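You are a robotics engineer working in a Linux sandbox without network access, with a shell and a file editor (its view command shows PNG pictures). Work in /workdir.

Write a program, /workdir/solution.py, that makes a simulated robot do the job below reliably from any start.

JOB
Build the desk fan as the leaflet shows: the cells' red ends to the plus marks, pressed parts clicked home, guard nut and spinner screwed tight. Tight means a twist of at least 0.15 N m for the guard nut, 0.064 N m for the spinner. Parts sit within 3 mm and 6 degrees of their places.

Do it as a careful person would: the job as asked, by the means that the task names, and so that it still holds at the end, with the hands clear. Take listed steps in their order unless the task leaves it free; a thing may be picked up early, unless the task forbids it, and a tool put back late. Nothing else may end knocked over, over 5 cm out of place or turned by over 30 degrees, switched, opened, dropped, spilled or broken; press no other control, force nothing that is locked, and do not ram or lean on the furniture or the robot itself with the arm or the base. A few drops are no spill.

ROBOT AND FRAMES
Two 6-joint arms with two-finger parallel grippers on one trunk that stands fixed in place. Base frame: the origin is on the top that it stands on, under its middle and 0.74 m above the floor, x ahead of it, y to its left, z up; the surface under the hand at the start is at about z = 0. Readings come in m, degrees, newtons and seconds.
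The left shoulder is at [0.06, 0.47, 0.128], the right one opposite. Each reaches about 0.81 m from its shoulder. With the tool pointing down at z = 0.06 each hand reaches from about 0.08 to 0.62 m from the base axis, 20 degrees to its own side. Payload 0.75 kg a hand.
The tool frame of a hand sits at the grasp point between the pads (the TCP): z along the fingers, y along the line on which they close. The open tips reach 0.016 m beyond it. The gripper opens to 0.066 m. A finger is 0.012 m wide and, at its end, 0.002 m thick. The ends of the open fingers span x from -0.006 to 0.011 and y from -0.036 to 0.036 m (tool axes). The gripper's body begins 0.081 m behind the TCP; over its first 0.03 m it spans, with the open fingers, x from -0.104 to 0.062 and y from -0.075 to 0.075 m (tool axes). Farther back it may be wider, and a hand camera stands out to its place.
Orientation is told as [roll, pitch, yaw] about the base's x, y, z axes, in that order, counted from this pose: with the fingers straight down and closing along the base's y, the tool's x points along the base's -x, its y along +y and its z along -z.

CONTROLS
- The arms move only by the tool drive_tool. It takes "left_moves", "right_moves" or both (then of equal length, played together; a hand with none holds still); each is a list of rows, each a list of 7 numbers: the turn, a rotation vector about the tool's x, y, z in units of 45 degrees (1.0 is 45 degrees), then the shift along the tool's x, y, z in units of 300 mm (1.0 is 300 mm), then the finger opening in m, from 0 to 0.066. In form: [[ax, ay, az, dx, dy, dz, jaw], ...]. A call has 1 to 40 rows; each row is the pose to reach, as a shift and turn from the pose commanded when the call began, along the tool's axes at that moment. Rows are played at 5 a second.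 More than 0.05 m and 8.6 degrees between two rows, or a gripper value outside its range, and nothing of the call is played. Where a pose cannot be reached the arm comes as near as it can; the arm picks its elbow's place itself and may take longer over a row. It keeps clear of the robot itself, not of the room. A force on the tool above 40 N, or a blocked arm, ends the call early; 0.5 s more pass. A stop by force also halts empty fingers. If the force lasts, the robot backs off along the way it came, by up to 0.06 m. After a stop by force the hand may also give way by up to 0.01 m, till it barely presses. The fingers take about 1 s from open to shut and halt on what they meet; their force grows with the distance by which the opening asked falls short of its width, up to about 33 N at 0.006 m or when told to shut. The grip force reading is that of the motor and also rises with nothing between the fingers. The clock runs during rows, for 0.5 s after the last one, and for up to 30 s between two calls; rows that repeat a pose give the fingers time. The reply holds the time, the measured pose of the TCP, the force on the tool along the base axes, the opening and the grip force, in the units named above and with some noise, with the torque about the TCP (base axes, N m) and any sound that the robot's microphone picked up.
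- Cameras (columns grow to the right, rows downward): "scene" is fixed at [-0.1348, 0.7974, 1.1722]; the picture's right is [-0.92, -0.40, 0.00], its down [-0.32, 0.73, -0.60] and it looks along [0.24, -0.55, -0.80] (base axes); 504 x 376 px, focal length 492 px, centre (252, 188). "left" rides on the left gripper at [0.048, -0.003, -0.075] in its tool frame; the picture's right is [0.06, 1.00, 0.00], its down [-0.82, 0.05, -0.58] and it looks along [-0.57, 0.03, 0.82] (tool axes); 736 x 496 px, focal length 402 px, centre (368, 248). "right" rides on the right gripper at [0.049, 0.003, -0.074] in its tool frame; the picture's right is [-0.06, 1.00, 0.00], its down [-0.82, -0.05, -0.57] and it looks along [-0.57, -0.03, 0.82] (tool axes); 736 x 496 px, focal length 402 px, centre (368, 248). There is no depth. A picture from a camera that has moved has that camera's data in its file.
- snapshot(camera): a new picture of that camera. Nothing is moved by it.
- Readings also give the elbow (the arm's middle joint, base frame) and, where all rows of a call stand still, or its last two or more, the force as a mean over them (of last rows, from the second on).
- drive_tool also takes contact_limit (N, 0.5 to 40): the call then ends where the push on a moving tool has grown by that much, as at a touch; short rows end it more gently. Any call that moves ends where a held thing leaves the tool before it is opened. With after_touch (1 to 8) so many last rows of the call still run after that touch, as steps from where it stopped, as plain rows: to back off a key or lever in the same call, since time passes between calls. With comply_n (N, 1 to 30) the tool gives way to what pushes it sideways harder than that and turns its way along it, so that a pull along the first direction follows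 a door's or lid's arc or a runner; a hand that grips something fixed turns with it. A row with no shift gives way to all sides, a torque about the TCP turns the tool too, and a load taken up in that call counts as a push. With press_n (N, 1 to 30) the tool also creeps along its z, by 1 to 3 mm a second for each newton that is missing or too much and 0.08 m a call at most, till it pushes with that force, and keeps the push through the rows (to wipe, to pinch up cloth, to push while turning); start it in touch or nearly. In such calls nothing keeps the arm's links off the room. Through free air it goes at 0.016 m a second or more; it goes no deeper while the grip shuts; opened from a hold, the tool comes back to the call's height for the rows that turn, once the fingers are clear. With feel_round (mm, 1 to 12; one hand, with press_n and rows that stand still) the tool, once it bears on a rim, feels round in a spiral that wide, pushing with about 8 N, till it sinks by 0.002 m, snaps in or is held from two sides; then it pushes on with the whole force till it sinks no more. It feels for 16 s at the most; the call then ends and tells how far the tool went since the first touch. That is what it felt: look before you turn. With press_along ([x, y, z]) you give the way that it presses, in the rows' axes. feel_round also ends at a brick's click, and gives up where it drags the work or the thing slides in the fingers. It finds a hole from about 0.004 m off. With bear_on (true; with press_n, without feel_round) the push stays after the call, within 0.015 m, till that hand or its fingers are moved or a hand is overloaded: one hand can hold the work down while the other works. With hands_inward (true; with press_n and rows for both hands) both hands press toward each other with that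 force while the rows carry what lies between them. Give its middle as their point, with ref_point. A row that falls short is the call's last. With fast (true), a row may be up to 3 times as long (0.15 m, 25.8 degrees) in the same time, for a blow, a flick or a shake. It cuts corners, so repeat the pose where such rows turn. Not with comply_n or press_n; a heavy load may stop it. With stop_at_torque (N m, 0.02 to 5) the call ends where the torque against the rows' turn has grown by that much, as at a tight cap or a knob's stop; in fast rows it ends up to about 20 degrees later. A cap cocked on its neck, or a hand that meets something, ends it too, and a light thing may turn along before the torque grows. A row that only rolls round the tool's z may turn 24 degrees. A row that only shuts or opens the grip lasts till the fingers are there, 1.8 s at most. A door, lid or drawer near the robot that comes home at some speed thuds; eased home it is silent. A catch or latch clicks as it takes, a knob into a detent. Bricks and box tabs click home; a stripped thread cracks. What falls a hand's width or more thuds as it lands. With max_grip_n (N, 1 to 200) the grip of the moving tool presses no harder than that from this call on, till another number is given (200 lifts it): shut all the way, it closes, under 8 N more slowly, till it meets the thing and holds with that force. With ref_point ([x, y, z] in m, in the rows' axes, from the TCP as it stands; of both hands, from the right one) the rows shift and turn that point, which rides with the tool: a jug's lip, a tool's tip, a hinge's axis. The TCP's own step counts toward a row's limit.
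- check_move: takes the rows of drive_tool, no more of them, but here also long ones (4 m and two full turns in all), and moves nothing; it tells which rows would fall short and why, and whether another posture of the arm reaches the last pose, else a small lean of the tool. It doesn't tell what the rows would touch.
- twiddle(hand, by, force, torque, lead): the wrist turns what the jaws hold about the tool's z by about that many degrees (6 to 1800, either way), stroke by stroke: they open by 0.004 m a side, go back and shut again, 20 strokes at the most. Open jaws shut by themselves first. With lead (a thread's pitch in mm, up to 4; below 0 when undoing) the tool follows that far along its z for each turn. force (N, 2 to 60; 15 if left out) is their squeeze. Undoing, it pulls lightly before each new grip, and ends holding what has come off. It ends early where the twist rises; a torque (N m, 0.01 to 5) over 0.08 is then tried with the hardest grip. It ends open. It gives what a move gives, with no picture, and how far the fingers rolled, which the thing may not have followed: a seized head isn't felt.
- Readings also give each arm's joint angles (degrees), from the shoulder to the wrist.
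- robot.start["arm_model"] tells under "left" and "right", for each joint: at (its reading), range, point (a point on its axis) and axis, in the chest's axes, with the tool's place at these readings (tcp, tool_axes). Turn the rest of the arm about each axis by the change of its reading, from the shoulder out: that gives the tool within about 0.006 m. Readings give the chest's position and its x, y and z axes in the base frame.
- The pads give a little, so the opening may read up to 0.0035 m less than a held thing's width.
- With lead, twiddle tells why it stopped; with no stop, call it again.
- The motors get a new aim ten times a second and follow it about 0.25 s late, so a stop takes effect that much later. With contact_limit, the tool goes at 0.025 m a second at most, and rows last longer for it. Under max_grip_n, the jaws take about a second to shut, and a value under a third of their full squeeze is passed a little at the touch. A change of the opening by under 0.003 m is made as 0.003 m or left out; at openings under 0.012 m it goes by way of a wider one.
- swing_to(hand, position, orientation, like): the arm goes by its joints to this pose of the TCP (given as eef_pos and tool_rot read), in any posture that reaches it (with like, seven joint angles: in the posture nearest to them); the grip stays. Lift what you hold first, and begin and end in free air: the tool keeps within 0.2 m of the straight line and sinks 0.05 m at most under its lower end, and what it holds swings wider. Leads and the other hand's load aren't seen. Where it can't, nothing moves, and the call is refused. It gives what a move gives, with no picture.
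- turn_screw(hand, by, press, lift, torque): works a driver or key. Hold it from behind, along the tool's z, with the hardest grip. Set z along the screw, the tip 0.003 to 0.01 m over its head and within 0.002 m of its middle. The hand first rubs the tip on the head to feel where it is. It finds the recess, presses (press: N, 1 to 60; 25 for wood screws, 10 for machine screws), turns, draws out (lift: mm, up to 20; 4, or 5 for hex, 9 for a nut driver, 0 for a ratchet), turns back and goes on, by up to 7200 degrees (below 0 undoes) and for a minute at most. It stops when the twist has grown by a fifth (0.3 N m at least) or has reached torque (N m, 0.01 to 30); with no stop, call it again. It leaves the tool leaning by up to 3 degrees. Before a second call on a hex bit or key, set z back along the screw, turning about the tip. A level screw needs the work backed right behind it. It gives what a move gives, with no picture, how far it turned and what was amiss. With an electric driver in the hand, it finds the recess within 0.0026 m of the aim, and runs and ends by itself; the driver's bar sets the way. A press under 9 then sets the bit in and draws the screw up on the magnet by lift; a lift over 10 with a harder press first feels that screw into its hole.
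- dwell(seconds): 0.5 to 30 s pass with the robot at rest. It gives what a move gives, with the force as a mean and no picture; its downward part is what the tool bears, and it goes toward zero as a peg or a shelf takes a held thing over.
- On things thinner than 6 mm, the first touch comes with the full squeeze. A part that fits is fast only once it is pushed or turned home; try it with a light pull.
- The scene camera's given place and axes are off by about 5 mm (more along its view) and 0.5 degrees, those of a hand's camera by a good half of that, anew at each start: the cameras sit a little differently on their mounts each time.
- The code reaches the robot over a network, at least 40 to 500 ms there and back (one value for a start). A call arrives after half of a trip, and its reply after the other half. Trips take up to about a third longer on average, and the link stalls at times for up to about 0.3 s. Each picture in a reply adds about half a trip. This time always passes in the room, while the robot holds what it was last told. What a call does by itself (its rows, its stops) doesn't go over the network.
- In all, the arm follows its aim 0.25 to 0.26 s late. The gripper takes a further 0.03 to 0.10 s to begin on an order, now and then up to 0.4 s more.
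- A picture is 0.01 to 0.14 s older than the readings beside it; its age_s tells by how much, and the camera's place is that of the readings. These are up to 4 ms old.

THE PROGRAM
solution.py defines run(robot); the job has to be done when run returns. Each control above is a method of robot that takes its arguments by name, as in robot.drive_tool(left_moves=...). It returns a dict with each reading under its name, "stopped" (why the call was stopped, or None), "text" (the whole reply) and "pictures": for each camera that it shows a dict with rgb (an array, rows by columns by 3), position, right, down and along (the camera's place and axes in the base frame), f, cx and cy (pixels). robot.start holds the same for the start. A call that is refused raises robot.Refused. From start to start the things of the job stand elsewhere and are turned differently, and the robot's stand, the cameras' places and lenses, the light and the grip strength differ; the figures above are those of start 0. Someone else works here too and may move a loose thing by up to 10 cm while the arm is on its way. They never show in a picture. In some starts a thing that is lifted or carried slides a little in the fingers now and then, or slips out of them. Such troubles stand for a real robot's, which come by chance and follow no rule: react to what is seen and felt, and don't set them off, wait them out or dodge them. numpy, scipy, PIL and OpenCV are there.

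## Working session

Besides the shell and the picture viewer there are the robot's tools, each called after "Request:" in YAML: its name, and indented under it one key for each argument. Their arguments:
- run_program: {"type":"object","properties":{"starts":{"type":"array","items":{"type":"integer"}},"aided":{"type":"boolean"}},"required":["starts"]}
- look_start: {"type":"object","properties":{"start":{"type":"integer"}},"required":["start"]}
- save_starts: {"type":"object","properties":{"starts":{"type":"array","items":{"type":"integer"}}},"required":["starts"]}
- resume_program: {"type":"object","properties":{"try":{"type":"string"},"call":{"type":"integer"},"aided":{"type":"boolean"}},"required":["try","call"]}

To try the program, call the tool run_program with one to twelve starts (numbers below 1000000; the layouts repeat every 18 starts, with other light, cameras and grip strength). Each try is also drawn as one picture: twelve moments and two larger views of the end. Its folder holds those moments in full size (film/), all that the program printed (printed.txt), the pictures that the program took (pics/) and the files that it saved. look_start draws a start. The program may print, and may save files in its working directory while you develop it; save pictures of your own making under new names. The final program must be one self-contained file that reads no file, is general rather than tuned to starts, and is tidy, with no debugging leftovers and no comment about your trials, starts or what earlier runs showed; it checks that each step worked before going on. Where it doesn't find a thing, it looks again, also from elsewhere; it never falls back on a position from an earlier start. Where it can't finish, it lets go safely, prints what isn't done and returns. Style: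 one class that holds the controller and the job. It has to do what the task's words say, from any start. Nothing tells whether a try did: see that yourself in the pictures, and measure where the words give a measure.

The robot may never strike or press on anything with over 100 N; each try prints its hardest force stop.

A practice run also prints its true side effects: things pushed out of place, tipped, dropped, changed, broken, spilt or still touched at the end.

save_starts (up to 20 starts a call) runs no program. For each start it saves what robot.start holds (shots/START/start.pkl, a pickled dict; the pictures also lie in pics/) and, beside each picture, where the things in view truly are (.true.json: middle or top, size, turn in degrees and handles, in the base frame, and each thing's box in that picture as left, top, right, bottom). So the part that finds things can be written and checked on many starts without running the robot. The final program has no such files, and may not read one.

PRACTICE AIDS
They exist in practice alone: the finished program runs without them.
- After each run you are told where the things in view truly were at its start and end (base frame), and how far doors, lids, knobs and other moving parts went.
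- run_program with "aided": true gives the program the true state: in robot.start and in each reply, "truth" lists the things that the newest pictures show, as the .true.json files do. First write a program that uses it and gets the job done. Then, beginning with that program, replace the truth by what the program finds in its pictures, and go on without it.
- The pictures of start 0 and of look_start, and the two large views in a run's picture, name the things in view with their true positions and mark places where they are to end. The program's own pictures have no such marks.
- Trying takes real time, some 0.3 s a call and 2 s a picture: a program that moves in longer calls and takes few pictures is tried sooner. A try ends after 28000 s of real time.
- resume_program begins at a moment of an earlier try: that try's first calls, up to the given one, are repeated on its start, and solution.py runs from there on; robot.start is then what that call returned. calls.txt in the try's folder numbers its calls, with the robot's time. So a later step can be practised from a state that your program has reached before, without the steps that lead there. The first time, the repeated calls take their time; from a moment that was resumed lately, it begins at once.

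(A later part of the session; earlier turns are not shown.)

```bash
cd /workdir; sed -n 1,260p src/60_builder.py
```

```text
# ---------------------------------------------------------------- the robot and the job

STAND = np.array([disc(52, 900)] + [disc(r, top, at[:2]) for at in SHOULDERS.values() for r, top in ((108, 80), (80, 190))])
NEAREST_LEAFLET = (385, -290, 290)
# Poses of the left tool (x, y, z, yaw, lean) that show its half of the mat; the right tool mirrors them.
VANTAGES = np.array([(170, 160, 300, 0, 15), (400, 230, 270, 45, 20), (450, 440, 300, -90, 15),
                     (540, 410, 280, -165, 20), (330, 330, 310, -135, 20), (370, 100, 310, -165, 20)])
DETOURS = np.array([(0, 0, 0, 0, 0), (-30, 30, -30, 20, -5), (-30, -10, -50, -15, 0)])
# Ways to look at a point: the tool's yaw, its lean and the pitch of the arm's plane.
OUTLOOKS = ((0, 0, 10), (90, 10, 20), (150, 0, 30), (-90, 10, 20))
LEANS = ((0,), (10, -10), (20, -20), (30, -30), (40, -40))
# Twists by which a part may lie off its seat.
ASKEW = np.array([(0, 0, 0, 0, 0, 0), (0, 0, 7, 0, 0, 0)] + [np.r_[0, 0, 5, 0, 0, 0] + sign * size * np.eye(6)[axis]
                 for axis, size in ((0, 5), (1, 5), (3, 10), (4, 10)) for sign in (1, -1)])
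IDEAL_AXIS = np.array([240, 5])
STROKE = (-150, 120)
PINCH_GAP = 46.0


class Setback(Exception):
    """A step went wrong; another try may put it right."""


def alike(thing, t, mm, degrees):
    """Whether the thing stands at that pose, as far as its looks tell."""
    return (norm(thing.pose[:2, 3] - t[:2, 3]) < mm
            and abs(wrap(yaw_of(thing.pose) - yaw_of(t), thing.kind.period or 1)) < degrees)


def apart(thing, other):
    """The least distance between the outlines of two things, seen from above."""
    return min(distances(a.kind.blocks, upright(a.pose), carry(upright(b.pose, -99), b.kind.rim)).min()
               for a, b in ((thing, other), (other, thing)))


def imagined(name, t):
    return SimpleNamespace(kind=KIT[name], pose=t)


class FanBuilder:
    def __init__(self, robot):
        self.robot, self.reply = robot, robot.start
        self.arms = [self.new_arm(name) for name in SHOULDERS]
        self.parts, self.fan, self.fixtures, self.walls = [], [], [], [wedge(*NEAREST_LEAFLET)]
        self.sightings, self.tried, self.site, self.last_seen, self.clicks, self.sweeps = [], [], None, None, 0, 0
        self.steps = [("finding the parts", "survey"), ("placing the foot", "place_foot")]
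        self.steps += [(f"fitting the {'second ' * index}{name}", "install", name, index)
                       for name, sort in KIT.items() for index in range(len(sort.seats))]

    # ------------------------------------------------------------ readings and plain moves

    def new_arm(self, name):
        read, view = self.read_tool(name), make_view(self.reply["pictures"][name])
        return SimpleNamespace(name=name, side=np.sign(SHOULDERS[name][1]), aim=read, adrift=True, parked=False,
                               mount=inverse(read) @ view.pose, balance=white_balance(view, read, WIDEST),
                               offsets=np.zeros(12), doubt=np.diag(OFFSET_SIGMAS ** 2), sag=SAG.copy(),
                               jaw=WIDEST, part=None, grip=None, width=0.0)

    def call(self, control, **arguments):
        """Uses a control, and keeps count of the joints that are heard to click home or to come apart."""
        reply = getattr(self.robot, control)(**arguments)
        heard = str(reply.get("heard"))
        self.clicks += heard.count("snap") - heard.count("pop")
        if control not in ("snapshot", "check_move"):
            self.reply = reply
        return reply

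    def read_tool(self, name):
        rot = Rotation.from_euler("xyz", self.reply[name + "_tool_rot"], degrees=True).as_matrix()
        return pose(rot, 1000 * np.array(self.reply[name + "_eef_pos"])) @ DOWN

    def read_joints(self, arm):
        return solve(arm.name, self.read_tool(arm.name))

    def joints(self, arm):
        return self.read_joints(arm) + arm.offsets[:6]

    def tool(self, arm):
        """Where the tool truly is."""
        return forward(arm.name, self.joints(arm))

    def gap(self, arm):
        return 1000 * self.reply[arm.name + "_grip_width"]

    def rows(self, arm, aims):
        moves = [twist_of(inverse(arm.aim) @ aim) for aim in aims]
        return {arm.name + "_moves": [np.r_[move[3:] / 45, move[:3] / 300, arm.jaw / 1000].tolist() for move in moves]}

    def play(self, arm, aims, **options):
        """Commands one tool pose a row. False tells that the arm was stopped or fell short."""
        steps, last, longer = [], arm.aim, 3 if options.get("fast") else 1
        for aim in aims:
            move = twist_of(inverse(last) @ aim)
            count = int(np.ceil(max(norm(move[:3]) / 49, norm(move[3:]) / 8.4, 0.5) / longer))
            steps += [last @ from_twist(move * k / count) for k in range(1, count + 1)]
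            last = aim
        arm.parked = False
        for first in range(0, len(steps), 40):
            reply = self.call("drive_tool", **self.rows(arm, steps[first:first + 40]), **options)
            arm.aim = steps[:first + 40][-1]
            cut = reply["stopped"] or any("as far as" in key for key in reply)
            if cut:
                self.take_command(arm)
            self.check_grip(arm, cut)
            if cut:
                return False
        return True

    def take_command(self, arm):
        """Makes the commanded pose known again after a call that changed it by itself."""
        arm.aim, arm.adrift = self.read_tool(arm.name), True
        angles = Rotation.from_matrix((arm.aim @ DOWN)[:3, :3]).as_euler("xyz", degrees=True)
        try:
            self.call("swing_to", hand=arm.name, position=(arm.aim[:3, 3] / 1000).tolist(), orientation=angles.tolist())
        except self.robot.Refused:
            return
        arm.adrift = False

    def check_grip(self, arm, wait=False):
        """Fingers that have closed further than the part allows have lost it."""
        if arm.part and wait:
            self.play(arm, [arm.aim] * 5)
        if arm.part and self.gap(arm) < min(0.8 * arm.width, arm.width - 1.3):
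            part, arm.part = arm.part, None
            part.pose = upright(self.tool(arm) @ arm.grip)
            self.lose(part, "slipped out of the fingers")

    def follow(self, arm, path, rest=2, free=True):
        """Takes the joints along a path, leading each by its sag and its play, and rests them there."""
        start = here = self.joints(arm)
        heading, aims = np.zeros(6), []
        for q in np.clip(path, *JOINT_ENDS + arm.offsets[:6] - arm.sag + np.outer((1, -1), PLAY)):
            moving = np.abs(q - here) > STILL
            heading, here = np.where(moving, np.sign(q - here), heading), np.where(moving, q, here)
            aims.append(here - arm.offsets[:6] + arm.sag + heading * PLAY)
        if rest:
            aims += aims[-1:] * (rest - 1) + [aims[-1] - heading * PLAY * (0, 1, 1, 0, 0, 0)]
        done = self.play(arm, [forward(arm.name, aim) for aim in aims])
        if free and not done and norm((self.tool(arm) - forward(arm.name, here))[:3, 3]) > 12:
            raise Setback(f"the {arm.name} arm was held up on its way")
        if free and done and rest and not arm.adrift:
            trust = ramp(np.abs(here - start).max(), -20, 15)
            arm.sag = np.clip(arm.sag + trust * (here - self.joints(arm)), SAG - 2, SAG + 2)
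        return done

    def glide(self, arm, goal, speed=12, rest=2, free=True):
        """Takes the tool straight to a pose."""
        start = self.tool(arm)
        count = 1 + int(norm(goal[:3, 3] - start[:3, 3]) / 15 + norm(turn_of(inverse(start) @ goal)) / 10)
        return self.follow(arm, paced(arm.name, straight(arm.name, start, goal, count), speed), rest, free)

    def rise(self, arm, by):
        tool = self.tool(arm)
        self.glide(arm, self.lifted(arm, tool, tool[2, 3] + by), speed=20)

    def miss(self, arm, goal):
        """How far the finger tips, or the part that they hold, lie from their place at the goal."""
        return ((self.tool(arm) - goal) @ (arm.grip if arm.part else TIPS))[:3, 3]

    def nearby(self, arm, goal):
        """Joints for a pose close by. Since joints start with a jerk, those that can be spared stay as they are."""
        here, exact = self.joints(arm), solve(arm.name, goal)
        return aimed(arm, goal, np.where(np.abs(exact - here) < LAZY, here, exact), [0, 1, 4])

    def creep(self, arm, goal, free=True):
        self.follow(arm, paced(arm.name, [self.joints(arm), self.nearby(arm, goal)], 12), free=free)

    def trim(self, arm, goal, movers=(0, 4), free=True):
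        """Takes up most of a small miss with the joints that move finely: the waist and those of the wrist."""
        here = self.joints(arm)
        self.follow(arm, [here + 0.8 * (aimed(arm, goal, here, list(movers)) - here)], free=free)

    def sink(self, arm, goal, within=0.5, deep=1.0):
        """Comes down on a pose in ever shorter steps."""
        for tries in range(16):
            miss, slackness = self.miss(arm, goal), 1 + max(tries - 6, 0) / 5
            if miss[2] > 4:
                self.glide(arm, raised(goal, 6 if miss[2] > 10 else 2.5))
            elif abs(miss[2]) > deep * slackness:
                self.creep(arm, raised(goal, 0.3 if miss[2] > 0 else 1))
            elif norm(miss[:2]) > within * slackness:
                self.trim(arm, goal)
            else:
                return
        raise Setback(f"the {arm.name} hand does not get to its place")

    def roll(self, arm, by, pace=24, **options):
        """Turns the wrist alone."""
        count = max(1, int(np.ceil(abs(by) / pace)))
        aims = [arm.aim @ rot_z(by * k / count) for k in range(1, count + 1)]
        return self.play(arm, aims + aims[-1:] * 3, fast=abs(by) / count > 8, **options)

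    def set_jaw(self, arm, width):
        arm.jaw = float(np.clip(width, 0, WIDEST))
        self.play(arm, [arm.aim] * 2)

    def push(self, arm, force, over=None):
        """Bears down with so many N and without a side load, where the tool is or straight over a pose."""
        goal = self.tool(arm)
        if over is not None:
            goal = raised(over, goal[2, 3] - over[2, 3])
        q = self.nearby(arm, goal)
        down = joint_twists(arm.name, q, shift(*(goal @ TIPS)[:3, 3]))[2] * -np.degrees(1) / 1000
        give = np.degrees(down * force / STIFFNESS)
        play = arm.sag + PLAY * np.where(np.abs(down) > 0.05, np.sign(down), 0)
        start, end = solve(arm.name, arm.aim), q - arm.offsets[:6] + play + give
        return self.play(arm, [forward(arm.name, start + (end - start) * min(k / 3, 1)) for k in range(1, 6)])

    # ------------------------------------------------------------ keeping clear

    def standing(self, *without):
        """The parts on the mat or in the fan, but for those named."""
        return [p for p in self.parts if all(p is not other for other in (*without, *(arm.part for arm in self.arms)))]

    def loose(self, *without):
        return self.standing(*without, *self.fan)

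    def clearance(self, tool, gap, things, arm=None):
        """The least distance of a hand, with what that arm holds, from the things and from the room."""
        balls = hand_balls(gap)
        if arm and arm.part:
            points = carry(arm.grip, arm.part.kind.rim)
            balls = np.vstack([balls, np.c_[points, np.zeros(len(points))]])
        points = carry(tool, balls[:, :3])
        rooms = [distances(thing.kind.blocks, thing.pose, points) for thing in things]
        rooms += [(planes[:, :3] @ points.T + planes[:, 3:]).max(0) for planes in self.walls]
        rooms += [distances(STAND, np.eye(4), points)] + [points[:, 2]] * bool(arm)
        return (np.min(rooms, axis=0) - balls[:, 3]).min()

    def lifted(self, arm, tool, level):
        """The pose raised to a level, and drawn toward the shoulder as far as it takes to reach there."""
        high = raised(tool, max(level - tool[2, 3], 0))
        inward = unit(np.r_[SHOULDERS[arm.name][:2] - tool[:2, 3], 0])
        for pull in range(0, 200, 10):
            if solve(arm.name, shift(*pull * inward) @ high)[2] > JOINT_RANGE[0, 2]:
                return shift(*pull * inward) @ high
        return tool

    def travel(self, arm, goal, rest=2, alone=True):
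        """Goes up, over and down to a pose by the lowest way that is clear, the other arm being out of the way."""
        if alone:
            self.park(self.arms[arm is self.arms[0]])
        if arm.adrift:
            self.take_command(arm)
        start, things, ways = self.tool(arm), self.standing() + self.fixtures, []
        for level in (0, 70, 100, 130, 160, 190, 220, 250, 280):
            ends = [self.lifted(arm, end, level) for end in (start, goal)]
            over = np.linspace(*[solve(arm.name, end) for end in ends], 16)
            room = min(self.clearance(forward(arm.name, q), WIDEST, things, arm) for q in over)
            ways.append((min(room, 22) - level / 100, ends, over))
            if room >= 22:
                break
        _, ends, over = max(ways, key=lambda way: way[0])
        legs = [straight(arm.name, start, ends[0], 6), over, straight(arm.name, ends[1], goal, 6)]
        self.follow(arm, [q for leg in legs if np.ptp(leg, axis=0).max() > 0.01 or leg is over
                          for q in paced(arm.name, leg, 35)], rest)

    def meets_itself(self, arm, tool):
        """Whether the robot tells that the arm would meet its own base on coming down to the pose."""
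        if from_base(arm, tool) > 240:
```

```bash
cd /workdir; sed -n 260,500p src/60_builder.py
```

```text
        if from_base(arm, tool) > 240:
            return False
        self.park(arm)
        closer = shift(*4 * unit((SHOULDERS[arm.name] - tool[:3, 3]) * (1, 1, 0)) - 3 * UP) @ tool
        here, there = self.read_joints(arm), solve(arm.name, closer) - arm.offsets[:6]
        over = np.r_[there[0], here[1:5], there[5]]
        way = [(here + over) / 2, over, (over + there) / 2, there]
        return "body" in self.call("check_move", **self.rows(arm, [forward(arm.name, q) for q in way]))["text"]

    def park(self, arm):
        if not arm.parked:
            self.travel(arm, shift(280, 437 * arm.side, 200) @ DOWN, rest=0, alone=False)
            arm.parked = True

    # ------------------------------------------------------------ looking

    def look(self, arm):
        view = make_view(self.call("snapshot", camera=arm.name)["pictures"][arm.name], arm.balance)
        view.arm, view.joints, view.gap = arm, self.read_joints(arm), self.gap(arm)
        return self.orient(view)

    def orient(self, view):
        """Gives the view the camera's pose as the present calibration has it."""
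        arm = view.arm
        view.tool, view.read = forward(arm.name, view.joints + arm.offsets[:6]), camera_of(arm, view.joints)
        slopes = np.c_[joint_twists(arm.name, view.joints + arm.offsets[:6], view.read), np.eye(6)]
        view.sigmas = np.sqrt(np.diag(slopes @ arm.doubt @ slopes.T) + (1.5 * SIGHT_SIGMAS) ** 2)
        view.pose = view.read.copy()
        view.mask = finger_mask(view, view.tool, view.gap)
        return view

    def look_from(self, arm, tools):
        """A view from the first of these poses that is within reach and clear, as a list of one or none."""
        for tool in tools:
            if slack(arm, tool) > 0 and self.clearance(tool, WIDEST, self.standing()) > 22:
                arm.jaw = WIDEST
                self.travel(arm, tool)
                return [self.look(arm)]
        return []

    def look_round(self, arm, point, distance):
        """Views of a point from one side after the other."""
        plane = rot_z(bearing(point - SHOULDERS[arm.name]))
        for yaw, lean, pitch in OUTLOOKS:
            tools = [plane @ rot_y(-pitch - more) @ rot_z(arm.side * yaw) @ DOWN @ rot_y(lean) for more in (0, 10, 20, 30, -10)]
            ahead = carry(arm.mount, distance * unit((0, -0.2, 1)))
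            yield from self.look_from(arm, [shift(*point - carry(tool, ahead)) @ tool for tool in tools])

    def sweep(self, arm, detour):
        """Views of the arm's half of the mat."""
        views = []
        for vantage in VANTAGES:
            views += self.look_from(arm, [shift(x, arm.side * y, z) @ rot_z(arm.side * yaw) @ DOWN @ rot_y(lean)
                                          for x, y, z, yaw, lean in (vantage + detour, vantage)])
        return views

    def free_arms(self, point):
        """The arms that hold nothing, the one nearer to the point first."""
        return sorted((arm for arm in self.arms if not arm.part), key=lambda arm: norm(point - SHOULDERS[arm.name]))

    def sight(self, view, thing, reach=0):
        """Fits a thing that stands on the mat to the view, within so many pixels of where it is believed to be."""
        item = body(thing.kind.shape, thing.pose)
        others = [body(p.kind.shape, p.pose, free=False, grow=1.5) for p in self.standing(thing)]
        if reach:
            slide(view, item, others, reach)
        return settle(view, thing.kind, item, others)

    def sight_fingers(self, view):
        """Finds the camera's place in the hand from the fingers in the picture."""
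        view.mask, view.pose = None, view.read.copy()
        item = body(fingers_shape(view.gap), view.tool, free=False)
        pixels, _ = best_shift(view, item, [], 36)
        view.pose = view.pose @ shift(*-pixels / 4)
        found = fit([(view, item)], [tie(None, view, view.read, OFFSET_SIGMAS[6:])], reaches=(16, 10, 6, 3))[0]
        if found.share > 0.7:
            self.sightings.append(sighting(found.samples, 0.2 * SIGHT_SIGMAS))
        self.orient(view)

    def note(self, part, finds):
        """Keeps what the fits tell of the part's place, for calibrating."""
        for found in finds:
            if found.sighting and part.pose[2, 3] < 1:
                found.sighting.spot = part.spot
                self.sightings.append(found.sighting)

    def recalibrate(self, views=()):
        calibrate(self.arms, self.sightings)
        for part in self.loose():
            if any(s.spot is part.spot for s in self.sightings):
                part.pose = upright(part.spot.pose)
        for view in views:
            self.orient(view)

    def missing(self, names=KIT):
        return [name for name in names if sum(p.name == name for p in self.parts) < KIT[name].count]

    def take_stock(self, views, names):
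        """Adds the parts of the named kinds that the views agree on, and calibrates on them."""
        reach = 8 + 18 * max((view.sigmas[3:].max() for view in views), default=0)
        finds = []
        for find in (f for view in views for f in hunt(view, names, self.standing())):
            if not any(f.kind is find.kind and alike(f, find.pose, 4, 8) for f in finds):
                find.views = [view for view in views if shown_share(view, find) > 0.5]
                find.checks = [self.sight(view, find, reach) for view in find.views]
                find.support = sum(check.score or -0.15 * (check.count > 60) for check in find.checks)
                finds.append(find)
        for find in sorted(finds, key=lambda f: -f.support):
            sort = find.kind
            if find.support > 0.3 and self.missing([sort.name]) and all(
                    distances(p.kind.blocks, p.pose, [find.pose[:3, 3]])[0] > 0.5 * sort.core for p in self.loose()):
                cradled = sort.name == "cell" and np.mean(
                    [mat_beside(view, check.pose) for view, check in zip(find.views, find.checks) if check.good]) < 0.4
                part = SimpleNamespace(name=sort.name, kind=sort, pose=upright(find.pose, CRADLE * cradled),
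                                       spot=SimpleNamespace(pose=find.pose), seat=None, rise=0.0)
                self.parts.append(part)
                self.note(part, find.checks)
        self.recalibrate(views)

    def lose(self, part, why):
        self.parts = [p for p in self.parts if p is not part]
        self.fan = [p for p in self.fan if p is not part]
        self.last_seen = upright(part.pose)[:3, 3]
        raise Setback(f"the {part.name} {why}")

    def search(self):
        """Looks for the parts that are missing: first round the place where one was lost, then everywhere."""
        arms = self.free_arms(self.last_seen)
        for view in self.look_round(arms[0], self.last_seen, 300):
            self.take_stock([view], self.missing())
            if not self.missing():
                return
        self.sweeps += 1
        for arm in arms:
            self.take_stock(self.sweep(arm, DETOURS[self.sweeps % len(DETOURS)]), self.missing())
            if not self.missing():
                return
        raise Setback("not found: " + ", ".join(self.missing()))

    def locate(self, arm, part, reach=0):
        """Measures from close by where a part is, and tells whether that is still where it was."""
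        view = self.look(arm)
        if part.seat is not None:
            return bool(self.sight_fan(view, part))
        found = self.sight(view, part, reach)
        if not found.good:
            found = self.sight(view, part, 80)
        if not found.good:
            self.lose(part, "is not where it was")
        stayed = alike(part, found.pose, 12, 8)
        part.pose = found.pose if part.kind.period else shift(*found.pose[:3, 3]) @ rot_z(yaw_of(part.pose))
        part.spot = SimpleNamespace(pose=part.pose)
        return stayed

    def sight_held(self, view, guess, sigmas, reaches):
        """Fits the part in the hand, starting from a guess of how it lies there."""
        view.pose, view.free = view.read.copy(), False
        item = body(view.arm.part.kind.shape, view.tool @ guess)
        found = fit([(view, item)], [tie(None, item, item.pose, sigmas, inverse(guess) @ TIPS)], reaches=reaches)[0]
        found.grip, view.free = inverse(view.tool) @ item.pose, True
        return found

    def measure_grip(self, view, again=True):
        """Finds how the part lies in the hand. It may have slid between the pads, or turned about them."""
        arm = view.arm
        found = self.sight_held(view, arm.grip, (1.5, 0.3, 1.5, 1, 2, 1.5), (12, 8, 5, 3))
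        if again:
            unmoved = self.sight_held(view, arm.grip, (0.25, 0.25, 0.12, 0.5, 0.3, 0.5), (6, 3))
            found = unmoved if unmoved.share > found.share - 0.08 else found
        for spread in (1, 2):
            if found.share < 0.65:
                others = [self.sight_held(view, TIPS @ from_twist(spread * np.array([x, 0, z, 0, turn, 0])) @ inverse(TIPS) @ arm.grip,
                                          (3, 0.5, 3, 5, 8, 5), (16, 10, 6, 3))
                          for x, z, turn in product((-5, 0, 5), (0, 3, 6), (-12, 0, 12))]
                found = max([found] + [f for f in others if f.count > 25 and f.share > max(found.share + 0.1, 0.62)],
                            key=lambda f: f.share)
        if found.share < 0.5:
            raise Setback(f"the {arm.part.name} is not seen in the hand")
        arm.grip = found.grip @ rot_z(0 if arm.part.kind.period else -yaw_of(inverse(arm.grip) @ found.grip))
        return found

    def fitted(self, name):
        return [p for p in self.fan if p.name == name]

    def place_of(self, part):
        """The part's place in the fan, going by the part that carries it."""
        parent = self.fitted(part.kind.parent)[0]
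        return upright(parent.pose @ inverse(parent.seat) @ part.seat, part.seat[2, 3])

    def sight_fan(self, view, doubtful=None):
        """Fits the fan as far as it is built, and moves it to where the hand sees it. False if it is not there.

        A doubtful part is left free to be off its place; the fit of that part is returned."""
        arm, view.pose = view.arm, view.read.copy()
        parts = self.fan + [doubtful] * (doubtful is not None and all(p is not doubtful for p in self.fan))
        bodies = [body(p.kind.built, p.pose) for p in parts]
        ties = [tie(None, view, view.read, view.sigmas), tie(None, bodies[0], upright(parts[0].pose), (3, 3, 0.3, 0.1, 0.1, 3))]
        for part, item in zip(parts[1:], bodies[1:]):
            carrier = [p.name for p in parts].index(part.kind.parent)
            play = (3, 3, 2, 3, 3, 6) if part is doubtful else (0.15,) * 6 if part.kind.clicks else (0.5, 0.5, 0.5, 0.4, 0.4, 0.8)
            ties.append(tie(bodies[carrier], item, inverse(parts[carrier].seat) @ raised(part.seat, part.rise), play))
        held = [body(arm.part.kind.shape, view.tool @ arm.grip, free=False, grow=1.0)] if arm.part else []
        finds = fit([(view, item) for item in bodies], ties, held, (14, 9, 5, 3), most=350)
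        sure = [found for found, part in zip(finds, parts) if part is not doubtful]
        if sum(found.count * (found.share - 0.42) for found in sure) < 15:
            return False
        for part, item in zip(parts, bodies):
            part.pose = view.read @ inverse(view.pose) @ item.pose
        return next((found for found, part in zip(finds, parts) if part is doubtful), finds[0])

    def watch_fan(self, view, doubtful=None):
        """Sights the fan before the hand goes to it. If it has moved, it is looked for and the step begins anew."""
        found = self.sight_fan(view, doubtful)
        if not found:
            self.find_fan()
            raise Setback("the fan had moved")
        return found

    def find_fan(self):
        """Looks for the fan from the side, in case it has slid or turned."""
        foot = self.fan[0]
        middle = carry(foot.pose, (0, 15, 40))
        for arm in self.free_arms(middle):
            for view in self.look_round(arm, middle, 250):
                before, guesses = [p.pose for p in self.fan], []
                for yaw in range(-72, 73, 6):
                    item = body(foot.kind.shape, foot.pose @ on_axis(0) @ rot_z(yaw) @ inverse(on_axis(0)))
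                    guesses.append((slide(view, item, [], 170), item.pose))
                for _, guess in sorted(guesses, key=lambda g: -g[0])[:2]:
                    for part in self.fan:
                        part.pose = guess @ raised(part.seat, part.rise)
                    found = self.sight_fan(view)
                    if found and found.share > 0.6 and found.count > 100:
                        return
                for part, t in zip(self.fan, before):
                    part.pose = t
        raise Setback("the fan is not seen")
```

```bash
cd /workdir; sed -n 1,230p src/70_job.py
```

```text
    # ------------------------------------------------------------ picking up and setting down

    def round_about(self, part):
        """What the hand has to keep clear of while it takes the part: not what the part lies on."""
        near = 40 if part.pose[2, 3] > 1 else 0
        fixtures = [f for f in self.fixtures if distances(f.kind.blocks, f.pose, [upright(part.pose)[:3, 3]])[0] > near]
        return fixtures + (self.standing(part) if part.seat is None else self.loose(part))

    def appraise(self, arm, part, hold, lean, things):
        """How good a grip is, with the fingers leaning about the line on which they close. None if it is no good."""
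        grasp = raised(hold.tips, 5 * abs(np.sin(np.radians(lean)))) @ rot_y(lean) @ inverse(TIPS)
        tool = part.pose @ grasp
        reach = min(slack(arm, tool), slack(arm, raised(tool, 30)))
        if reach < 0:
            return None
        gaps = np.minimum(hold.width + np.array([20, 12, 7] if part.seat is None else [part.kind.opening]), WIDEST)
        room, gap = max((min(self.clearance(tool, gap, things), (gap - hold.width) / 2), gap) for gap in gaps)
        key = (arm.name, id(part), id(hold), lean)
        worn = max(self.tried.count(key) - 1, 0)
        score = min(room, 8) + min(reach, 12) / 2 - abs(lean) / 4 - abs(solve(arm.name, tool)[5]) / 100 - hold.cost - 4 * worn
        return SimpleNamespace(score=score, easy=min(room, reach) > 3 and not worn, key=key, arm=arm, width=hold.width,
                               grasp=grasp, gap=gap) if room > 1.5 else None

    def placing(self, arm, part, grip, goal):
        """Of the turns in which a part, held thus, fits a goal, the one that suits the arm best. None if none does."""
        in_fan, options = goal[2, 3] > 1, []
        things = self.fixtures + (self.loose(part) if in_fan else self.standing(part))
        gap = min(part.kind.grips[0].width + part.kind.opening, WIDEST)
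        for turn in part.kind.turns:
            tool = goal @ rot_z(turn) @ inverse(grip)
            reach = min(slack(arm, raised(tool, up)) for up in (0, part.kind.entry + 25))
            if reach > 0 and self.clearance(tool, gap, things) > 1:
                room = self.clearance(raised(tool, 8), gap, self.fan if in_fan else things)
                options.append((min(reach, 12) + min(room, 6) - abs(solve(arm.name, tool)[5]) / 60, turn))
        return rot_z(max(options)[1]) if options else None

    def choose(self, part, goals):
        """The best hand and grip to take the part to one of the goals, upright if that can be."""
        things, chosen = self.round_about(part), []
        for leans in LEANS:
            plans = [self.appraise(arm, part, hold, lean, things)
                     for arm in self.free_arms(part.pose[:3, 3]) for hold in part.kind.grips for lean in leans]
            for plan in sorted(filter(None, plans), key=lambda plan: -plan.score):
                if (any(self.placing(plan.arm, part, inverse(plan.grasp), goal) is not None for goal in goals)
                        and not self.meets_itself(plan.arm, part.pose @ plan.grasp)):
                    chosen.append(plan)
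                    break
            if chosen and chosen[-1].easy:
                break
        return max(chosen, key=lambda plan: plan.score, default=None)

    def take(self, part, goals):
        """Picks the part up so that it can be brought to one of the goals. Returns the arm, or None if no grip serves."""
        for arm in self.arms:
            if arm.part is part:
                return arm
        plan = self.choose(part, goals)
        if plan is None:
            return None
        self.tried.append(plan.key)
        arm, tool = plan.arm, part.pose @ plan.grasp
        arm.jaw = WIDEST
        self.travel(arm, self.lifted(arm, tool, tool[2, 3] + 60))
        stayed = self.locate(arm, part, 40)
        if stayed:
            arm.jaw = plan.gap
            over = np.clip(part.kind.height + 8 - (plan.grasp @ TIPS)[2, 3], 15, 22)
            self.glide(arm, raised(part.pose @ plan.grasp, over), speed=20)
            stayed = self.locate(arm, part)
        if not stayed:
            raise Setback(f"the {part.name} has moved")
        self.sink(arm, part.pose @ plan.grasp)
        grip = inverse(self.tool(arm)) @ part.pose
        grip[1, 3] = inverse(plan.grasp)[1, 3]
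        self.set_jaw(arm, 0)
        self.play(arm, [arm.aim] * 2)
        if not max(plan.width - 4, 1) < self.gap(arm) < plan.width + 2:
            self.set_jaw(arm, plan.gap)
            raise Setback(f"the fingers have not got hold of the {part.name}")
        arm.part, arm.grip, arm.width = part, grip, self.gap(arm)
        self.rise(arm, 35)
        self.measure_grip(self.look(arm), again=False)
        return arm

    def let_go(self, arm, part):
        self.push(arm, 0)
        arm.part = None
        self.set_jaw(arm, self.gap(arm) + part.kind.opening)
        self.rise(arm, 45)

    def set_down(self, arm, goals):
        """Stands the held part on the mat, at the first of the goals that the arm can serve."""
        part = arm.part
        turns = ((goal, self.placing(arm, part, arm.grip, goal)) for goal in goals)
        goal = next((goal @ turn for goal, turn in turns if turn is not None), None)
        if goal is None:
            raise Setback(f"there is no place to set the {part.name} down")
        self.travel(arm, raised(goal, 25) @ inverse(arm.grip))
        with suppress(Setback):
            self.measure_grip(self.look(arm))
            self.sink(arm, raised(goal, 2) @ inverse(arm.grip), within=1.0)
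        self.glide(arm, raised(goal, -1.5) @ inverse(arm.grip), free=False)
        if arm.part is None:
            raise Setback(f"the {part.name} slipped out of the fingers")
        part.pose, part.seat = upright(self.tool(arm) @ arm.grip), None
        self.let_go(arm, part)
        self.locate(arm, part, 30)

    def hinders(self, thing, site, margin=0):
        """Whether a part would lie under the foot, or too near the guards when its turn comes."""
        guard, names = imagined("back guard", site @ on_axis(0)), list(KIT)
        if norm((thing.pose - site)[:2, 3]) > thing.kind.radius + 190:
            return False
        if names.index(thing.kind.name) > names.index("back guard") and (
                apart(thing, guard) < 12 + margin
                or distances(guard.kind.blocks, guard.pose, [thing.pose[:3, 3]])[0] < 58 + margin):
            return True
        return apart(thing, imagined("foot", site)) < 22 + margin

    def free_spots(self, part):
        """Some clear places for the part, within easy reach and not far from where it is."""
        here, spots = part.pose[:2, 3], []
        others = self.standing(part) + self.fixtures
        places = [np.array([x, y]) for x in range(120, 521, 20) for y in range(-420, 421, 20)]
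        for at in sorted(places, key=lambda at: norm(at - here)):
            spot = imagined(part.name, shift(*at) @ rot_z(yaw_of(part.pose)))
            rim = carry(spot.pose, spot.kind.rim)
            if (240 < min(norm(at - shoulder[:2]) for shoulder in SHOULDERS.values()) < 500
                    and all(norm(at - other[:2, 3]) > 30 for other in spots)
                    and distances(STAND, np.eye(4), rim).min() > 75
                    and all((planes[:, :3] @ rim.T + planes[:, 3:]).max(0).min() > 40 for planes in self.walls)
                    and not self.hinders(spot, self.site, 12) and all(apart(spot, other) > 28 for other in others)):
                spots.append(spot.pose)
                if len(spots) == 10:
                    break
        return spots

    def put_aside(self, part):
        spots = self.free_spots(part)
        arm = self.take(part, spots)
        if arm is None:
            raise Setback(f"the {part.name} cannot be moved aside")
        self.set_down(arm, spots)

    # ------------------------------------------------------------ joining

    def line_up(self, arm):
        """Measures the part in the hand and the fan under it, in one picture."""
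        view = self.look(arm)
        self.measure_grip(view)
        self.watch_fan(view)

    def insert(self, arm, seat):
        """Lowers the held part into its seat, pushes it down there and lets go."""
        part, sort = arm.part, arm.part.kind
        turn = self.placing(arm, part, arm.grip, self.fan[0].pose @ seat)
        if turn is None:
            raise Setback(f"the {part.name} cannot reach its place as it is held")
        part.seat, clicks = seat @ turn, self.clicks

        def tool(up):
            return raised(self.place_of(part), up) @ inverse(arm.grip)

        def height():
            return self.miss(arm, tool(0))[2]

        self.travel(arm, tool(sort.entry + 22))
        self.line_up(arm)
        self.sink(arm, tool(sort.entry + 8), within=1.0, deep=2.0)
        self.line_up(arm)
        self.sink(arm, tool(sort.entry + 2))
        for up in range(sort.entry - 2, -1, -3):
            self.creep(arm, tool(up), free=False)
            if height() > up + 4 or self.clicks > clicks:
                break
            if norm(self.miss(arm, tool(up))[:2]) > 0.7:
                self.trim(arm, tool(up), free=False)
        for force in (2, 3) if sort.name == "clip" else (4, 7, 11, 15, 19, 23, 27) if sort.clicks else (3, 3, 4):
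            if self.clicks > clicks or not self.push(arm, force, tool(0)) or (force > 10 and not -3 < height() < sort.stall):
                break
        if self.clicks <= clicks and height() > sort.stall:
            self.push(arm, 0)
            self.rise(arm, sort.entry + 15)
            raise Setback(f"the {part.name} does not go in")
        part.rise = max(height(), 0) if sort.thread else 2.2 * (sort.name == "clip" and self.clicks <= clicks)
        part.pose = raised(self.place_of(part), part.rise)
        self.fan.append(part)
        self.let_go(arm, part)
        if self.clicks <= clicks:
            self.verify(arm, part)

    def verify(self, arm, part):
        """Makes sure that the part sits at its place; one that does not is no longer counted to the fan."""
        doubts = 0
        for view in chain([self.look(arm)], self.look_round(arm, carry(part.pose, part.kind.shape.middle), 200)):
            for guess in ASKEW:
                part.pose = raised(self.place_of(part), part.rise) @ from_twist(guess)
                found = self.sight_fan(view, part)
                if not found or found.share > 0.6:
                    break
            if not found:
                self.find_fan()
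            elif found.count > 25 and found.share > 0.6:
                miss = twist_of(inverse(raised(self.place_of(part), part.rise)) @ part.pose)
                if (norm(miss[:2]) < 2 and -4 < miss[2] < 2.2 and norm(miss[3:5]) < 3.5
                        and (part.kind.period != 180 or abs(miss[5]) < 4)):
                    return
                doubts += 1
                if doubts == 2:
                    self.fan = [p for p in self.fan if p is not part]
                    raise Setback(f"the {part.name} sits askew")
        self.lose(part, "is not in its place")

    def twist(self, arm):
        """The torque in N m that holds the wrist back, its own friction included."""
        return -self.read_tool(arm.name)[:3, 2] @ self.reply[arm.name + "_moment"]

    def nudge(self, arm):
        self.roll(arm, 3)
        return self.twist(arm)

    def screw_grip(self, arm, part):
        """The upright tool on the part's axis, its wrist turned back for a stroke."""
        tool = raised(self.place_of(part), part.rise + part.kind.grips[0].tips[2, 3] + TIPS[2, 3]) @ DOWN
        return tool @ rot_z(STROKE[0] - solve(arm.name, tool)[5])

    def stroke(self, arm, part, friction):
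        """Turns the gripped part as far as the wrist goes, and tells whether it has come tight.

        Pressing down keeps the foot from turning along."""
```

```bash
cd /workdir; sed -n 230,460p src/70_job.py
```

```text
        Pressing down keeps the foot from turning along."""
        needed = friction + part.kind.thread[1]
        while self.read_joints(arm)[5] < STROKE[1] - 5:
            self.push(arm, 6)
            free = self.roll(arm, STROKE[1] - self.read_joints(arm)[5], pace=8, stop_at_torque=0.04)
            if free and self.twist(arm) < friction + 0.05:
                break
            self.push(arm, 9)
            twists = [0.0]
            while len(twists) < 9 or (twists[-1] > needed - 0.05 and self.read_joints(arm)[5] < JOINT_RANGE[1, 5]):
                twists.append(self.nudge(arm))
                if min(twists[-2:]) > needed:
                    return True
        return False

    def screw(self, part):
        """Turns a threaded part down, stroke by stroke, until it is tight on its seat."""
        arm = max(self.free_arms(part.pose[:3, 3]), key=lambda arm: slack(arm, self.screw_grip(arm, part)) - 5 * arm.parked)
        wide, friction = part.kind.grips[0].width + part.kind.opening - 1, None
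        arm.jaw = wide
        self.travel(arm, raised(self.screw_grip(arm, part), 25))
        for _ in range(14):
            if self.watch_fan(self.look(arm), part).share > 0.6:
                part.rise = max((part.rise + part.pose[2, 3] - self.fitted("pod")[0].pose[2, 3]
                                 + self.fitted("pod")[0].seat[2, 3] - part.seat[2, 3]) / 2, 0)
            self.sink(arm, self.screw_grip(arm, part))
            self.set_jaw(arm, 0)
            self.push(arm, 3)
            if abs(self.gap(arm) + 1.5 - part.kind.grips[0].width) > 3:
                self.set_jaw(arm, wide)
                self.verify(arm, part)
                raise Setback(f"the fingers have not got hold of the {part.name}")
            if friction is None:
                self.push(arm, 9)
                friction = min(np.median([self.nudge(arm) for _ in range(5)]), 0.15)
            tight = self.stroke(arm, part, friction)
            part.rise = max(part.rise - (self.read_joints(arm)[5] - STROKE[0]) / 360 * part.kind.thread[0], 0)
            self.push(arm, 0)
            self.set_jaw(arm, wide)
            self.glide(arm, raised(self.tool(arm), 5), free=False)
            if tight:
                break
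            self.roll(arm, STROKE[0] - self.read_joints(arm)[5])
        else:
            raise Setback(f"the {part.name} does not come tight")
        part.rise = 0.0
        self.rise(arm, 40)
        self.verify(arm, part)

    def clicks_due(self):
        return sum(part.kind.clicks for part in self.fan) - self.clicks

    def press(self, part):
        """Sets the finger tips on a part and presses on it until nothing is left to click home."""
        def tool(arm, up=0):
            top = raised(self.place_of(part), part.rise + part.kind.top[1] + up)
            facing = wrap(bearing(top[:3, 3] - SHOULDERS[arm.name]) - yaw_of(top))
            return top @ rot_z(180 * (abs(facing) > 90) if part.kind.period else facing) @ DOWN @ inverse(TIPS)

        arm = max(self.arms, key=lambda arm: min(slack(arm, tool(arm, 25)), 10) - arm.parked)
        arm.jaw = part.kind.top[0]
        self.travel(arm, tool(arm, 25))
        self.watch_fan(self.look(arm))
        self.sink(arm, tool(arm, 3))
        self.creep(arm, tool(arm, -0.5), free=False)
        for force in np.linspace(4, 31, 7):
            if self.clicks_due() > 0:
                self.push(arm, force, tool(arm))
        self.push(arm, 0)
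        self.rise(arm, 30)

    def stances(self, clip):
        """The level poses, as seen from the clip's place, that have one finger tip over the clip and one under its ear."""
        place, guard = self.place_of(clip), self.fitted("back guard")[0]
        things = self.loose() + self.fixtures
        for arm, heading, flip in product(self.arms, range(0, 360, 5), (90, -90)):
            stance = shift(z=3) @ rot_z(heading) @ rot_y(90) @ rot_z(flip) @ shift(z=1.5) @ inverse(TIPS)
            tools = [place @ stance @ shift(z=-back) for back in (0, 50)]
            reach = min(slack(arm, tool, LEVEL_RANGE) for tool in tools)
            if reach > 0:
                balls = hand_balls(PINCH_GAP)
                beside = (distances(guard.kind.blocks[:1], guard.pose, carry(tools[0], balls[:, :3]) * (1, 1, 0)) - balls[:, 3]).min()
                room = min(self.clearance(tool, PINCH_GAP, things) for tool in tools)
                yield min(reach, 10) + 4 * min(beside, 5) + min(room, 30), arm, stance

    def pinch(self, clip):
        """Squeezes a clip home between the fingers. A push from above would lever the pod out or tip the fan."""
        _, arm, stance = max(self.stances(clip), key=lambda option: option[0])

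        def tool(back):
            return self.place_of(clip) @ stance @ shift(z=-back)

        arm.jaw = PINCH_GAP
        self.travel(arm, tool(50))
        for back in (20, 0):
            self.watch_fan(self.look(arm))
            self.glide(arm, tool(back))
            for _ in range(6):
                if norm(self.miss(arm, tool(back))) > 0.7:
                    self.trim(arm, tool(back), movers=(0, 3, 4))
        self.set_jaw(arm, 0)
        self.play(arm, [arm.aim] * 3)
        self.set_jaw(arm, PINCH_GAP)
        self.glide(arm, tool(50), speed=20)
        clip.rise = 0.0

    def make_fast(self):
        """Presses the newest part home, and whatever may have come apart, until every click has been heard."""
        newest = self.fan[-1]
        axial = [p for p in self.fan[1:] if norm((p.seat - on_axis(0))[:2, 3]) < 1][-1:]
        for part in [newest] + [p for p in axial + self.fitted("clip") if p is not newest]:
            if self.clicks_due() > 0:
                (self.pinch if part.name == "clip" else self.press)(part)
        if self.clicks_due() > 0:
            self.verify(self.free_arms(newest.pose[:3, 3])[0], newest)
        self.clicks += self.clicks_due()

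    # ------------------------------------------------------------ the steps

    def survey(self):
        """Finds the parts, the leaflet and what else is on the mat, and calibrates the arms on the way."""
        sweeps = [self.sweep(arm, DETOURS[self.sweeps % len(DETOURS)]) for arm in self.arms]
        views, self.sweeps = sweeps[0] + sweeps[1], self.sweeps + 1
        for view in sweeps[0][:2] + sweeps[1][:2]:
            self.sight_fingers(view)
        self.recalibrate(views)
        for names in (["foot"], ["back guard", "front guard", "propeller"], ["pod", "yoke", "lid", "cell", "cap"],
                      ["nut", "spinner", "knob", "clip"]):
            self.take_stock(views, self.missing(names))
        if self.missing():
            raise Setback("not found: " + ", ".join(self.missing()))
        bare, covered = np.any([read_mat(view, self.parts) for view in views], axis=0)
        self.fixtures, leaflet = find_fixtures(covered & ~bare), find_leaflet(covered & ~bare)
        if leaflet:
            self.walls = [wedge(*leaflet), np.array([[-1, 0, 0, leaflet[0] + 185]])]

    def choose_site(self):
        """Where to build: in reach of both hands, with the guards' ears pointing ahead, and with little in the way."""
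        options = []
        for x, y, yaw in product(range(220, 291, 10), range(-30, 41, 5), (180, 0)):
            site = shift(x, y) @ rot_z(yaw) @ inverse(on_axis(0))
            far = max(norm(shoulder[:2] - (x, y)) for shoulder in SHOULDERS.values())
            if far < 532:
                room = min([apart(imagined("foot", site), fixture) for fixture in self.fixtures] + [8])
                moves = sum(1 + p.kind.radius / 30 for p in self.parts if p.name != "foot" and self.hinders(p, site))
                options.append((moves - 3 * room + norm(IDEAL_AXIS - (x, y)) / 25 + (yaw == 0), site))
        return min(options, key=lambda option: option[0])[1]

    def place_foot(self):
        """Clears the site, stands the foot on it, and calibrates both arms closely there."""
        foot = next(p for p in self.parts if p.name == "foot")
        if self.site is None:
            self.site = self.choose_site()
        for part in [arm.part for arm in self.arms if arm.part and arm.part is not foot] + self.loose(foot):
            if any(arm.part is part for arm in self.arms) or self.hinders(part, self.site):
                self.put_aside(part)
        if any(arm.part is foot for arm in self.arms) or not alike(foot, self.site, 8, 6):
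            arm = self.take(foot, [self.site])
            if arm is None:
                raise Setback("the foot cannot be brought to the site")
            self.set_down(arm, [self.site])
        for arm in sorted(self.arms, key=lambda arm: arm.parked):
            finds = [self.sight(view, foot, 40) for view in self.look_round(arm, foot.pose[:3, 3], 190)]
            if sum(found.good and alike(foot, found.pose, 8, 3) for found in finds) < 2:
                self.lose(foot, "is not on the site")
            self.note(foot, finds)
        self.recalibrate()
        foot.seat = np.eye(4)
        self.fan.append(foot)

    def install(self, name, index):
        """Brings a part to its seat in the fan and makes it fast there."""
        sort = KIT[name]
        if len(self.fitted(name)) <= index:
            goal = self.fan[0].pose @ sort.seats[index]
            part = min((p for p in self.parts if p.name == name and all(p is not q for q in self.fan)),
                       key=lambda p: norm((p.pose - goal)[:2, 3]) * all(arm.part is not p for arm in self.arms))
            arm = self.take(part, [goal])
            if arm is None:
                self.put_aside(part)
                raise Setback(f"the {name} has to be gripped anew")
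            self.insert(arm, sort.seats[index])
        if sort.thread:
            self.screw(self.fan[-1])
        self.make_fast()

    def recover(self, put_down):
        """Gets the hands clear after a setback, and finds what has been lost."""
        for arm in self.arms:
            if not arm.parked and self.tool(arm)[2, 3] < 210:
                if not arm.part:
                    self.set_jaw(arm, self.gap(arm) + 6)
                self.rise(arm, 30)
            if arm.part and put_down:
                self.put_aside(arm.part)
        if self.last_seen is not None and self.missing():
            self.search()

    def persist(self, label, method, *arguments):
        self.tried = []
        for attempt in range(8):
            try:
                if attempt:
                    self.recover(put_down=attempt % 3 == 2)
                getattr(self, method)(*arguments)
                return True
            except (Setback, self.robot.Refused) as trouble:
                print(f"Trouble with {label}: {trouble}.")
        return False

    def build(self):
        while self.steps and self.persist(*self.steps[0]):
            self.steps.pop(0)
        for arm in self.arms:
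            with suppress(Setback, self.robot.Refused):
                if arm.part:
                    self.put_aside(arm.part)
            with suppress(Setback, self.robot.Refused):
                self.park(arm)
        print("Not done: " + ", ".join(step[0] for step in self.steps) + "." if self.steps else "The fan is built.")
```

```bash
cd /workdir/dev; cat nv.py ed.py off.py summ.sh; echo ------; cat t43.py; echo -----; cat t46.py; echo ----; cat t40.py; echo ---; cat show.py; echo; cat vis.py | head -50
```

```text
from pfit import *
TRUE = {'weighted foot':'foot','long cell':'cell','battery lid':'lid','speed knob':'knob','yoke':'yoke','motor pod':'pod','back guard':'back guard','guard nut':'nut','three-blade propeller':'propeller','spinner':'spinner','front guard':'front guard','rim clip':'clip','centre cap':'cap'}
def nload(f, arms=None):
    d=pickle.load(open(f,'rb')); v=make_view(d['pic']); v.d=d; v.raw=d['pic']['rgb']; v.name=os.path.basename(f)[:-4]
    v.arm=arms[d['arm']['name']] if arms else SimpleNamespace(**d['arm']); v.joints=d['joints']; v.gap=d['gap']; return reorient(v)
def reorient(v):
    a=v.arm; v.tool,v.read=forward(a.name,v.joints+a.offsets[:6]),camera_of(a,v.joints); v.pose=v.read.copy(); v.mask=finger_mask(v,v.tool,v.gap); v.sigmas=2*SIGHT_SIGMAS
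    return v
def files(run,pat='*'): return sorted(glob.glob(f'/workdir/runs/{run}*/[0-9][0-9][0-9]_{pat}.pkl'))
def nearest(v,name):
    return min([p for p in v.d['parts'] if p[0]==name],key=lambda p:norm(project(v,p[2][:3,3])-(368,170)))[2]
_bal={}
def bload(f, arms=None):
    """with white balance from the run's first picture of that hand"""
    v=nload(f,arms); key=(os.path.dirname(f),v.arm.name)
    if key not in _bal:
        if 'balance' in v.d['arm']: _bal[key]=v.d['arm']['balance']
        else: w=nload(sorted(glob.glob(key[0]+'/[0-9][0-9][0-9]_%s_*.pkl'%v.arm.name[0]))[0]); _bal[key]=white_balance(w,w.tool,w.gap)
    v.image=make_view(v.d['pic'],_bal[key]).image; return v
def L(run,n,arms=None): return bload(glob.glob(f'/workdir/runs/{run}/{n:03d}_*.pkl')[0],arms)
class U(pickle.Unpickler):
    def find_class(s,m,n):
        try: return super().find_class(m,n)
        except Exception: return SimpleNamespace
def cp(run,name): return U(open(f'/workdir/runs/{run}/cp_{name}.pkl','rb')).load()
def sub(path, old, new, count=1):
    path='/workdir/'+{'A':'src/50_arm.py','B':'src/60_builder.py','J':'src/70_job.py','P':'src/30_parts.py','D':'dev/devkit.py','G':'src/10_geometry.py','V':'src/40_vision.py','S':'src/45_search.py'}.get(path,path)
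    s=open(path).read()
    assert old in s, (path, old)
    s=s.replace(old,new) if count==0 else s.replace(old,new,count)
    open(path,'w').write(s)
from nv import *
for _f in sorted(glob.glob('/workdir/src/[67]*.py')): pass
exec(compile(open('/workdir/src/60_builder.py').read()+open('/workdir/src/70_job.py').read(),'job','exec'))
def offline(run,name):
    s=object.__new__(FanBuilder); vars(s).update(cp(run,name)); s.tried=[]
    for p in s.parts: p.kind=KIT[p.name]
    return s
#!/bin/bash
# summ.sh RUN : short account of each start of a run
cd /workdir/runs
for d in $1*; do echo "== $d"; grep -E "SETBACK|Traceback|Error|END|REFUSED|pop|thud|crack|site |stopped|stock" $d/dev.txt | cut -c1-${2:-150} | head -${3:-25}; done
------
from off import *
ims=[]
for run,n in (('028_start241',14),('028_start229',133),('028_start229',136)):
    v=L(run,n); v=FanBuilder.orient(None,v); b=body(KIT['cap'].shape,nearest(v,'cap')); c=project(v,b.pose[:3,3]+5*UP).astype(int)
    print(v.sigmas, slide(v,b,[],40), twist_of(inverse(nearest(v,'cap'))@b.pose))
    for sig in (v.sigmas, v.sigmas+(0,0,3,0,0,0)):
        b2=body(b.shape,b.pose); v.pose=v.read.copy()
        f=fit([(v,b2)],[tie(None,b2,b2.pose,ON_MAT),tie(None,v,v.read,sig)],reaches=(10,6,3))[0]
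        print('  ',f.share,f.outline,twist_of(inverse(v.read)@v.pose),twist_of(inverse(b.pose)@b2.pose))
        ims.append(draw(v,[b2],scale=2.5,crop=(max(c[0]-84,0),max(c[1]-84,0),max(c[0]-84,0)+168,max(c[1]-84,0)+168),most=120))
cv2.imwrite('m1.png',mont(ims[::2]+ims[1::2],3,1))
-----
from off import *
import copy
def soften(s,px):
    S=np.zeros(6); S[2]=px*s.relative[2,3]**2/402/s.size
    sp=adjoint(inverse(s.relative))*S; K=np.linalg.inv(np.eye(6)+s.known@sp@sp.T); s.known,s.pull=K@s.known,K@s.pull
out={}
for d in sorted(glob.glob('/workdir/runs/028_*/cp_cell0.pkl')+glob.glob('/workdir/runs/024_*/cp_cell0.pkl')):
    run=d.split('/')[-2]
    if run.endswith('223'): continue
    base=cp(run,'cell0'); early=cp(run,'place_foot'); n=len(early['sightings'])
    size={}
    for p in early['parts']:
        for i,s in enumerate(early['sightings']):
            if s.spot is p.spot: size[i]=2*KIT[p.name].radius*.85
    def zs(arms): return [[(camera_of(a,solve(a.name,shift(x,a.side*y,30)@DOWN)))[2,3] for x,y in((240,0),(400,250),(200,250))] for a in arms]
    def cal(px,upto,only=False):
        c=copy.deepcopy(dict(arms=base['arms'],s=base['sightings'][:upto]))
        for i,s in enumerate(c['s']):
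            if i in size and px: s.size=size[i]; soften(s,px)
        calibrate(c['arms'],c['s']); return np.array(zs(c['arms']))
    ref=cal(30,None)
    for px in (0,1,3,30):
        out.setdefault(('survey',px),[]).append(cal(px,n)-ref); out.setdefault(('all',px),[]).append(cal(px,None)-ref)
for k,v in sorted(out.items()): v=np.array(v); print(k,'mean',v.mean((0,1)),'sd',v.std((0,1)),'worst',np.abs(v).max())
----
from nv import *
log=pickle.load(open(f'/workdir/runs/{sys.argv[1]}/log.pkl','rb')); h=sys.argv[2]; a,b=int(sys.argv[3]),int(sys.argv[4])
prev=None
for n,name,kw,r in log:
    if a<=n<=b and name=='drive_tool':
        t=toolpose(r,h); q=solve(h,t); rows=np.array(kw[h+'_moves']); 
        print(n,len(rows),'tip',(t@TIPS)[:3,3],'dq',None if prev is None else q-prev,'F',r[h+'_ft_force']); prev=q
---
import sys,pickle,glob,cv2,numpy as np
sys.path.insert(0,'/workdir/dev'); from mont import mont
# show.py run cols scale x0,y0,x1,y1 n1 n2 ...   (suffix r = turn upside down)
run,cols,scale=sys.argv[1],int(sys.argv[2]),float(sys.argv[3]); x0,y0,x1,y1=map(int,sys.argv[4].split(','))
ims=[];names=[]
for n in sys.argv[5:]:
    f=glob.glob(f'/workdir/runs/{run}*/{int(n.rstrip("r")):03d}_*.pkl')[0]; im=pickle.load(open(f,'rb'))['pic']['rgb'][y0:y1,x0:x1,::-1]
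    if n.endswith('r'): im=im[::-1,::-1]
    ims.append((255*(im/255.)**0.85).astype(np.uint8)); names.append(f.split('/')[-1][:-4])
cv2.imwrite('/workdir/dev/m1.png',mont(ims,cols,scale,names))

import sys,pickle,glob,os,time
sys.path.insert(0,'/workdir/dev')
from mont import mont
for _f in sorted(glob.glob('/workdir/src/[1-5]*.py')): exec(compile(open(_f).read(),_f,'exec'))
np.set_printoptions(suppress=True,linewidth=200,precision=2)
TD=np.diag([-1.,1,-1,1])
def toolpose(r,h): return pose(Rotation.from_euler('xyz',r[h+'_tool_rot'],degrees=True).as_matrix(),1000*np.array(r[h+'_eef_pos']))@TD
def load(f):
    d=pickle.load(open(f,'rb')); v=make_view(d['pic']); v.d=d; v.raw=d['pic']['rgb']; v.hand=d['cam']; v.name=os.path.basename(f)[:-4]
    if v.hand!='scene': v.tool=toolpose(d['last'],v.hand); v.gap=d['last'][v.hand+'_grip_width']*1000
    return v
def tpose(t,z=0): return shift(t['centre'][0]*1000,t['centre'][1]*1000,z)@rot_z(t['yaw'])
def draw(v,bodies,others=(),scale=2,crop=None,gamma=0.8,most=1500,img=None):
    im=(255*((v.raw if img is None else img)[...,::-1]/255.)**gamma).astype(np.uint8)
    S=[measure(v,b,list(bodies)+list(others),3,most) for b in bodies]
    S=[s for s in S if s is not None]
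    if crop=='auto' and S:
        P=np.vstack([s.pixels for s in S]); lo=np.maximum(P.min(0)-12,0).astype(int); hi=(P.max(0)+12).astype(int); crop=(lo[0],lo[1],hi[0],hi[1])
    if crop is None or crop=='auto': crop=(0,0,im.shape[1],im.shape[0])
    im=im[crop[1]:crop[3],crop[0]:crop[2]]
    if scale>20: scale=scale/max(im.shape[:2])
    im=cv2.resize(im,None,fx=scale,fy=scale,interpolation=cv2.INTER_CUBIC)
    for s in S:
        g,w=misfit(s,1.0)
        for p,ww in zip(s.pixels,w):
            q=((p-crop[:2]+0.5)*scale-0.5)*16
            cv2.circle(im,(int(q[0]),int(q[1])),14,(255,0,255) if ww>0.3 else (0,220,255),-1,cv2.LINE_AA,4)
    return im
def aim(v,point,px):
    """turn the camera about the wrist-ish centre so that point shifts by px"""
    a=unit(carry(inverse(v.pose),point)); b=unit(np.r_[(project(v,point)+px-v.centre)/v.focal,1])
    v.pose=v.pose@spin(np.degrees(np.cross(b,a)))
def ortho(v,T,z,x0,x1,y0,y1,res=8):
    X,Y=np.meshgrid(np.arange(x0,x1,1/res),np.arange(y1,y0,-1/res))
    px=project(v,carry(T,np.dstack([X,Y,0*X+z]))).astype(np.float32)
    im=cv2.remap(np.ascontiguousarray(v.raw[...,::-1]),px,None,cv2.INTER_CUBIC)
    return grid(im,x0,x1,y0,y1,res)
def grid(im,x0,x1,y0,y1,res):
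    im=(255*(im/255.)**0.85).astype(np.uint8); o=im.copy()
    for x in range(int(np.ceil(x0/10))*10,int(x1)+1,10):
        c=int(round((x-x0)*res)); cv2.line(o,(c,0),(c,9999),(0,255,255),1); cv2.putText(im,str(x),(c+2,12),0,0.4,(0,0,255)); cv2.putText(o,str(x),(c+2,12),0,0.4,(0,0,255))
    for y in range(int(np.ceil(y0/10))*10,int(y1)+1,10):
        c=int(round((y1-y)*res)); cv2.line(o,(0,c),(9999,c),(0,255,255),1); cv2.putText(im,str(y),(2,c-2),0,0.4,(0,0,255)); cv2.putText(o,str(y),(2,c-2),0,0.4,(0,0,255))
    return cv2.addWeighted(im,0.65,o,0.35,0)
```

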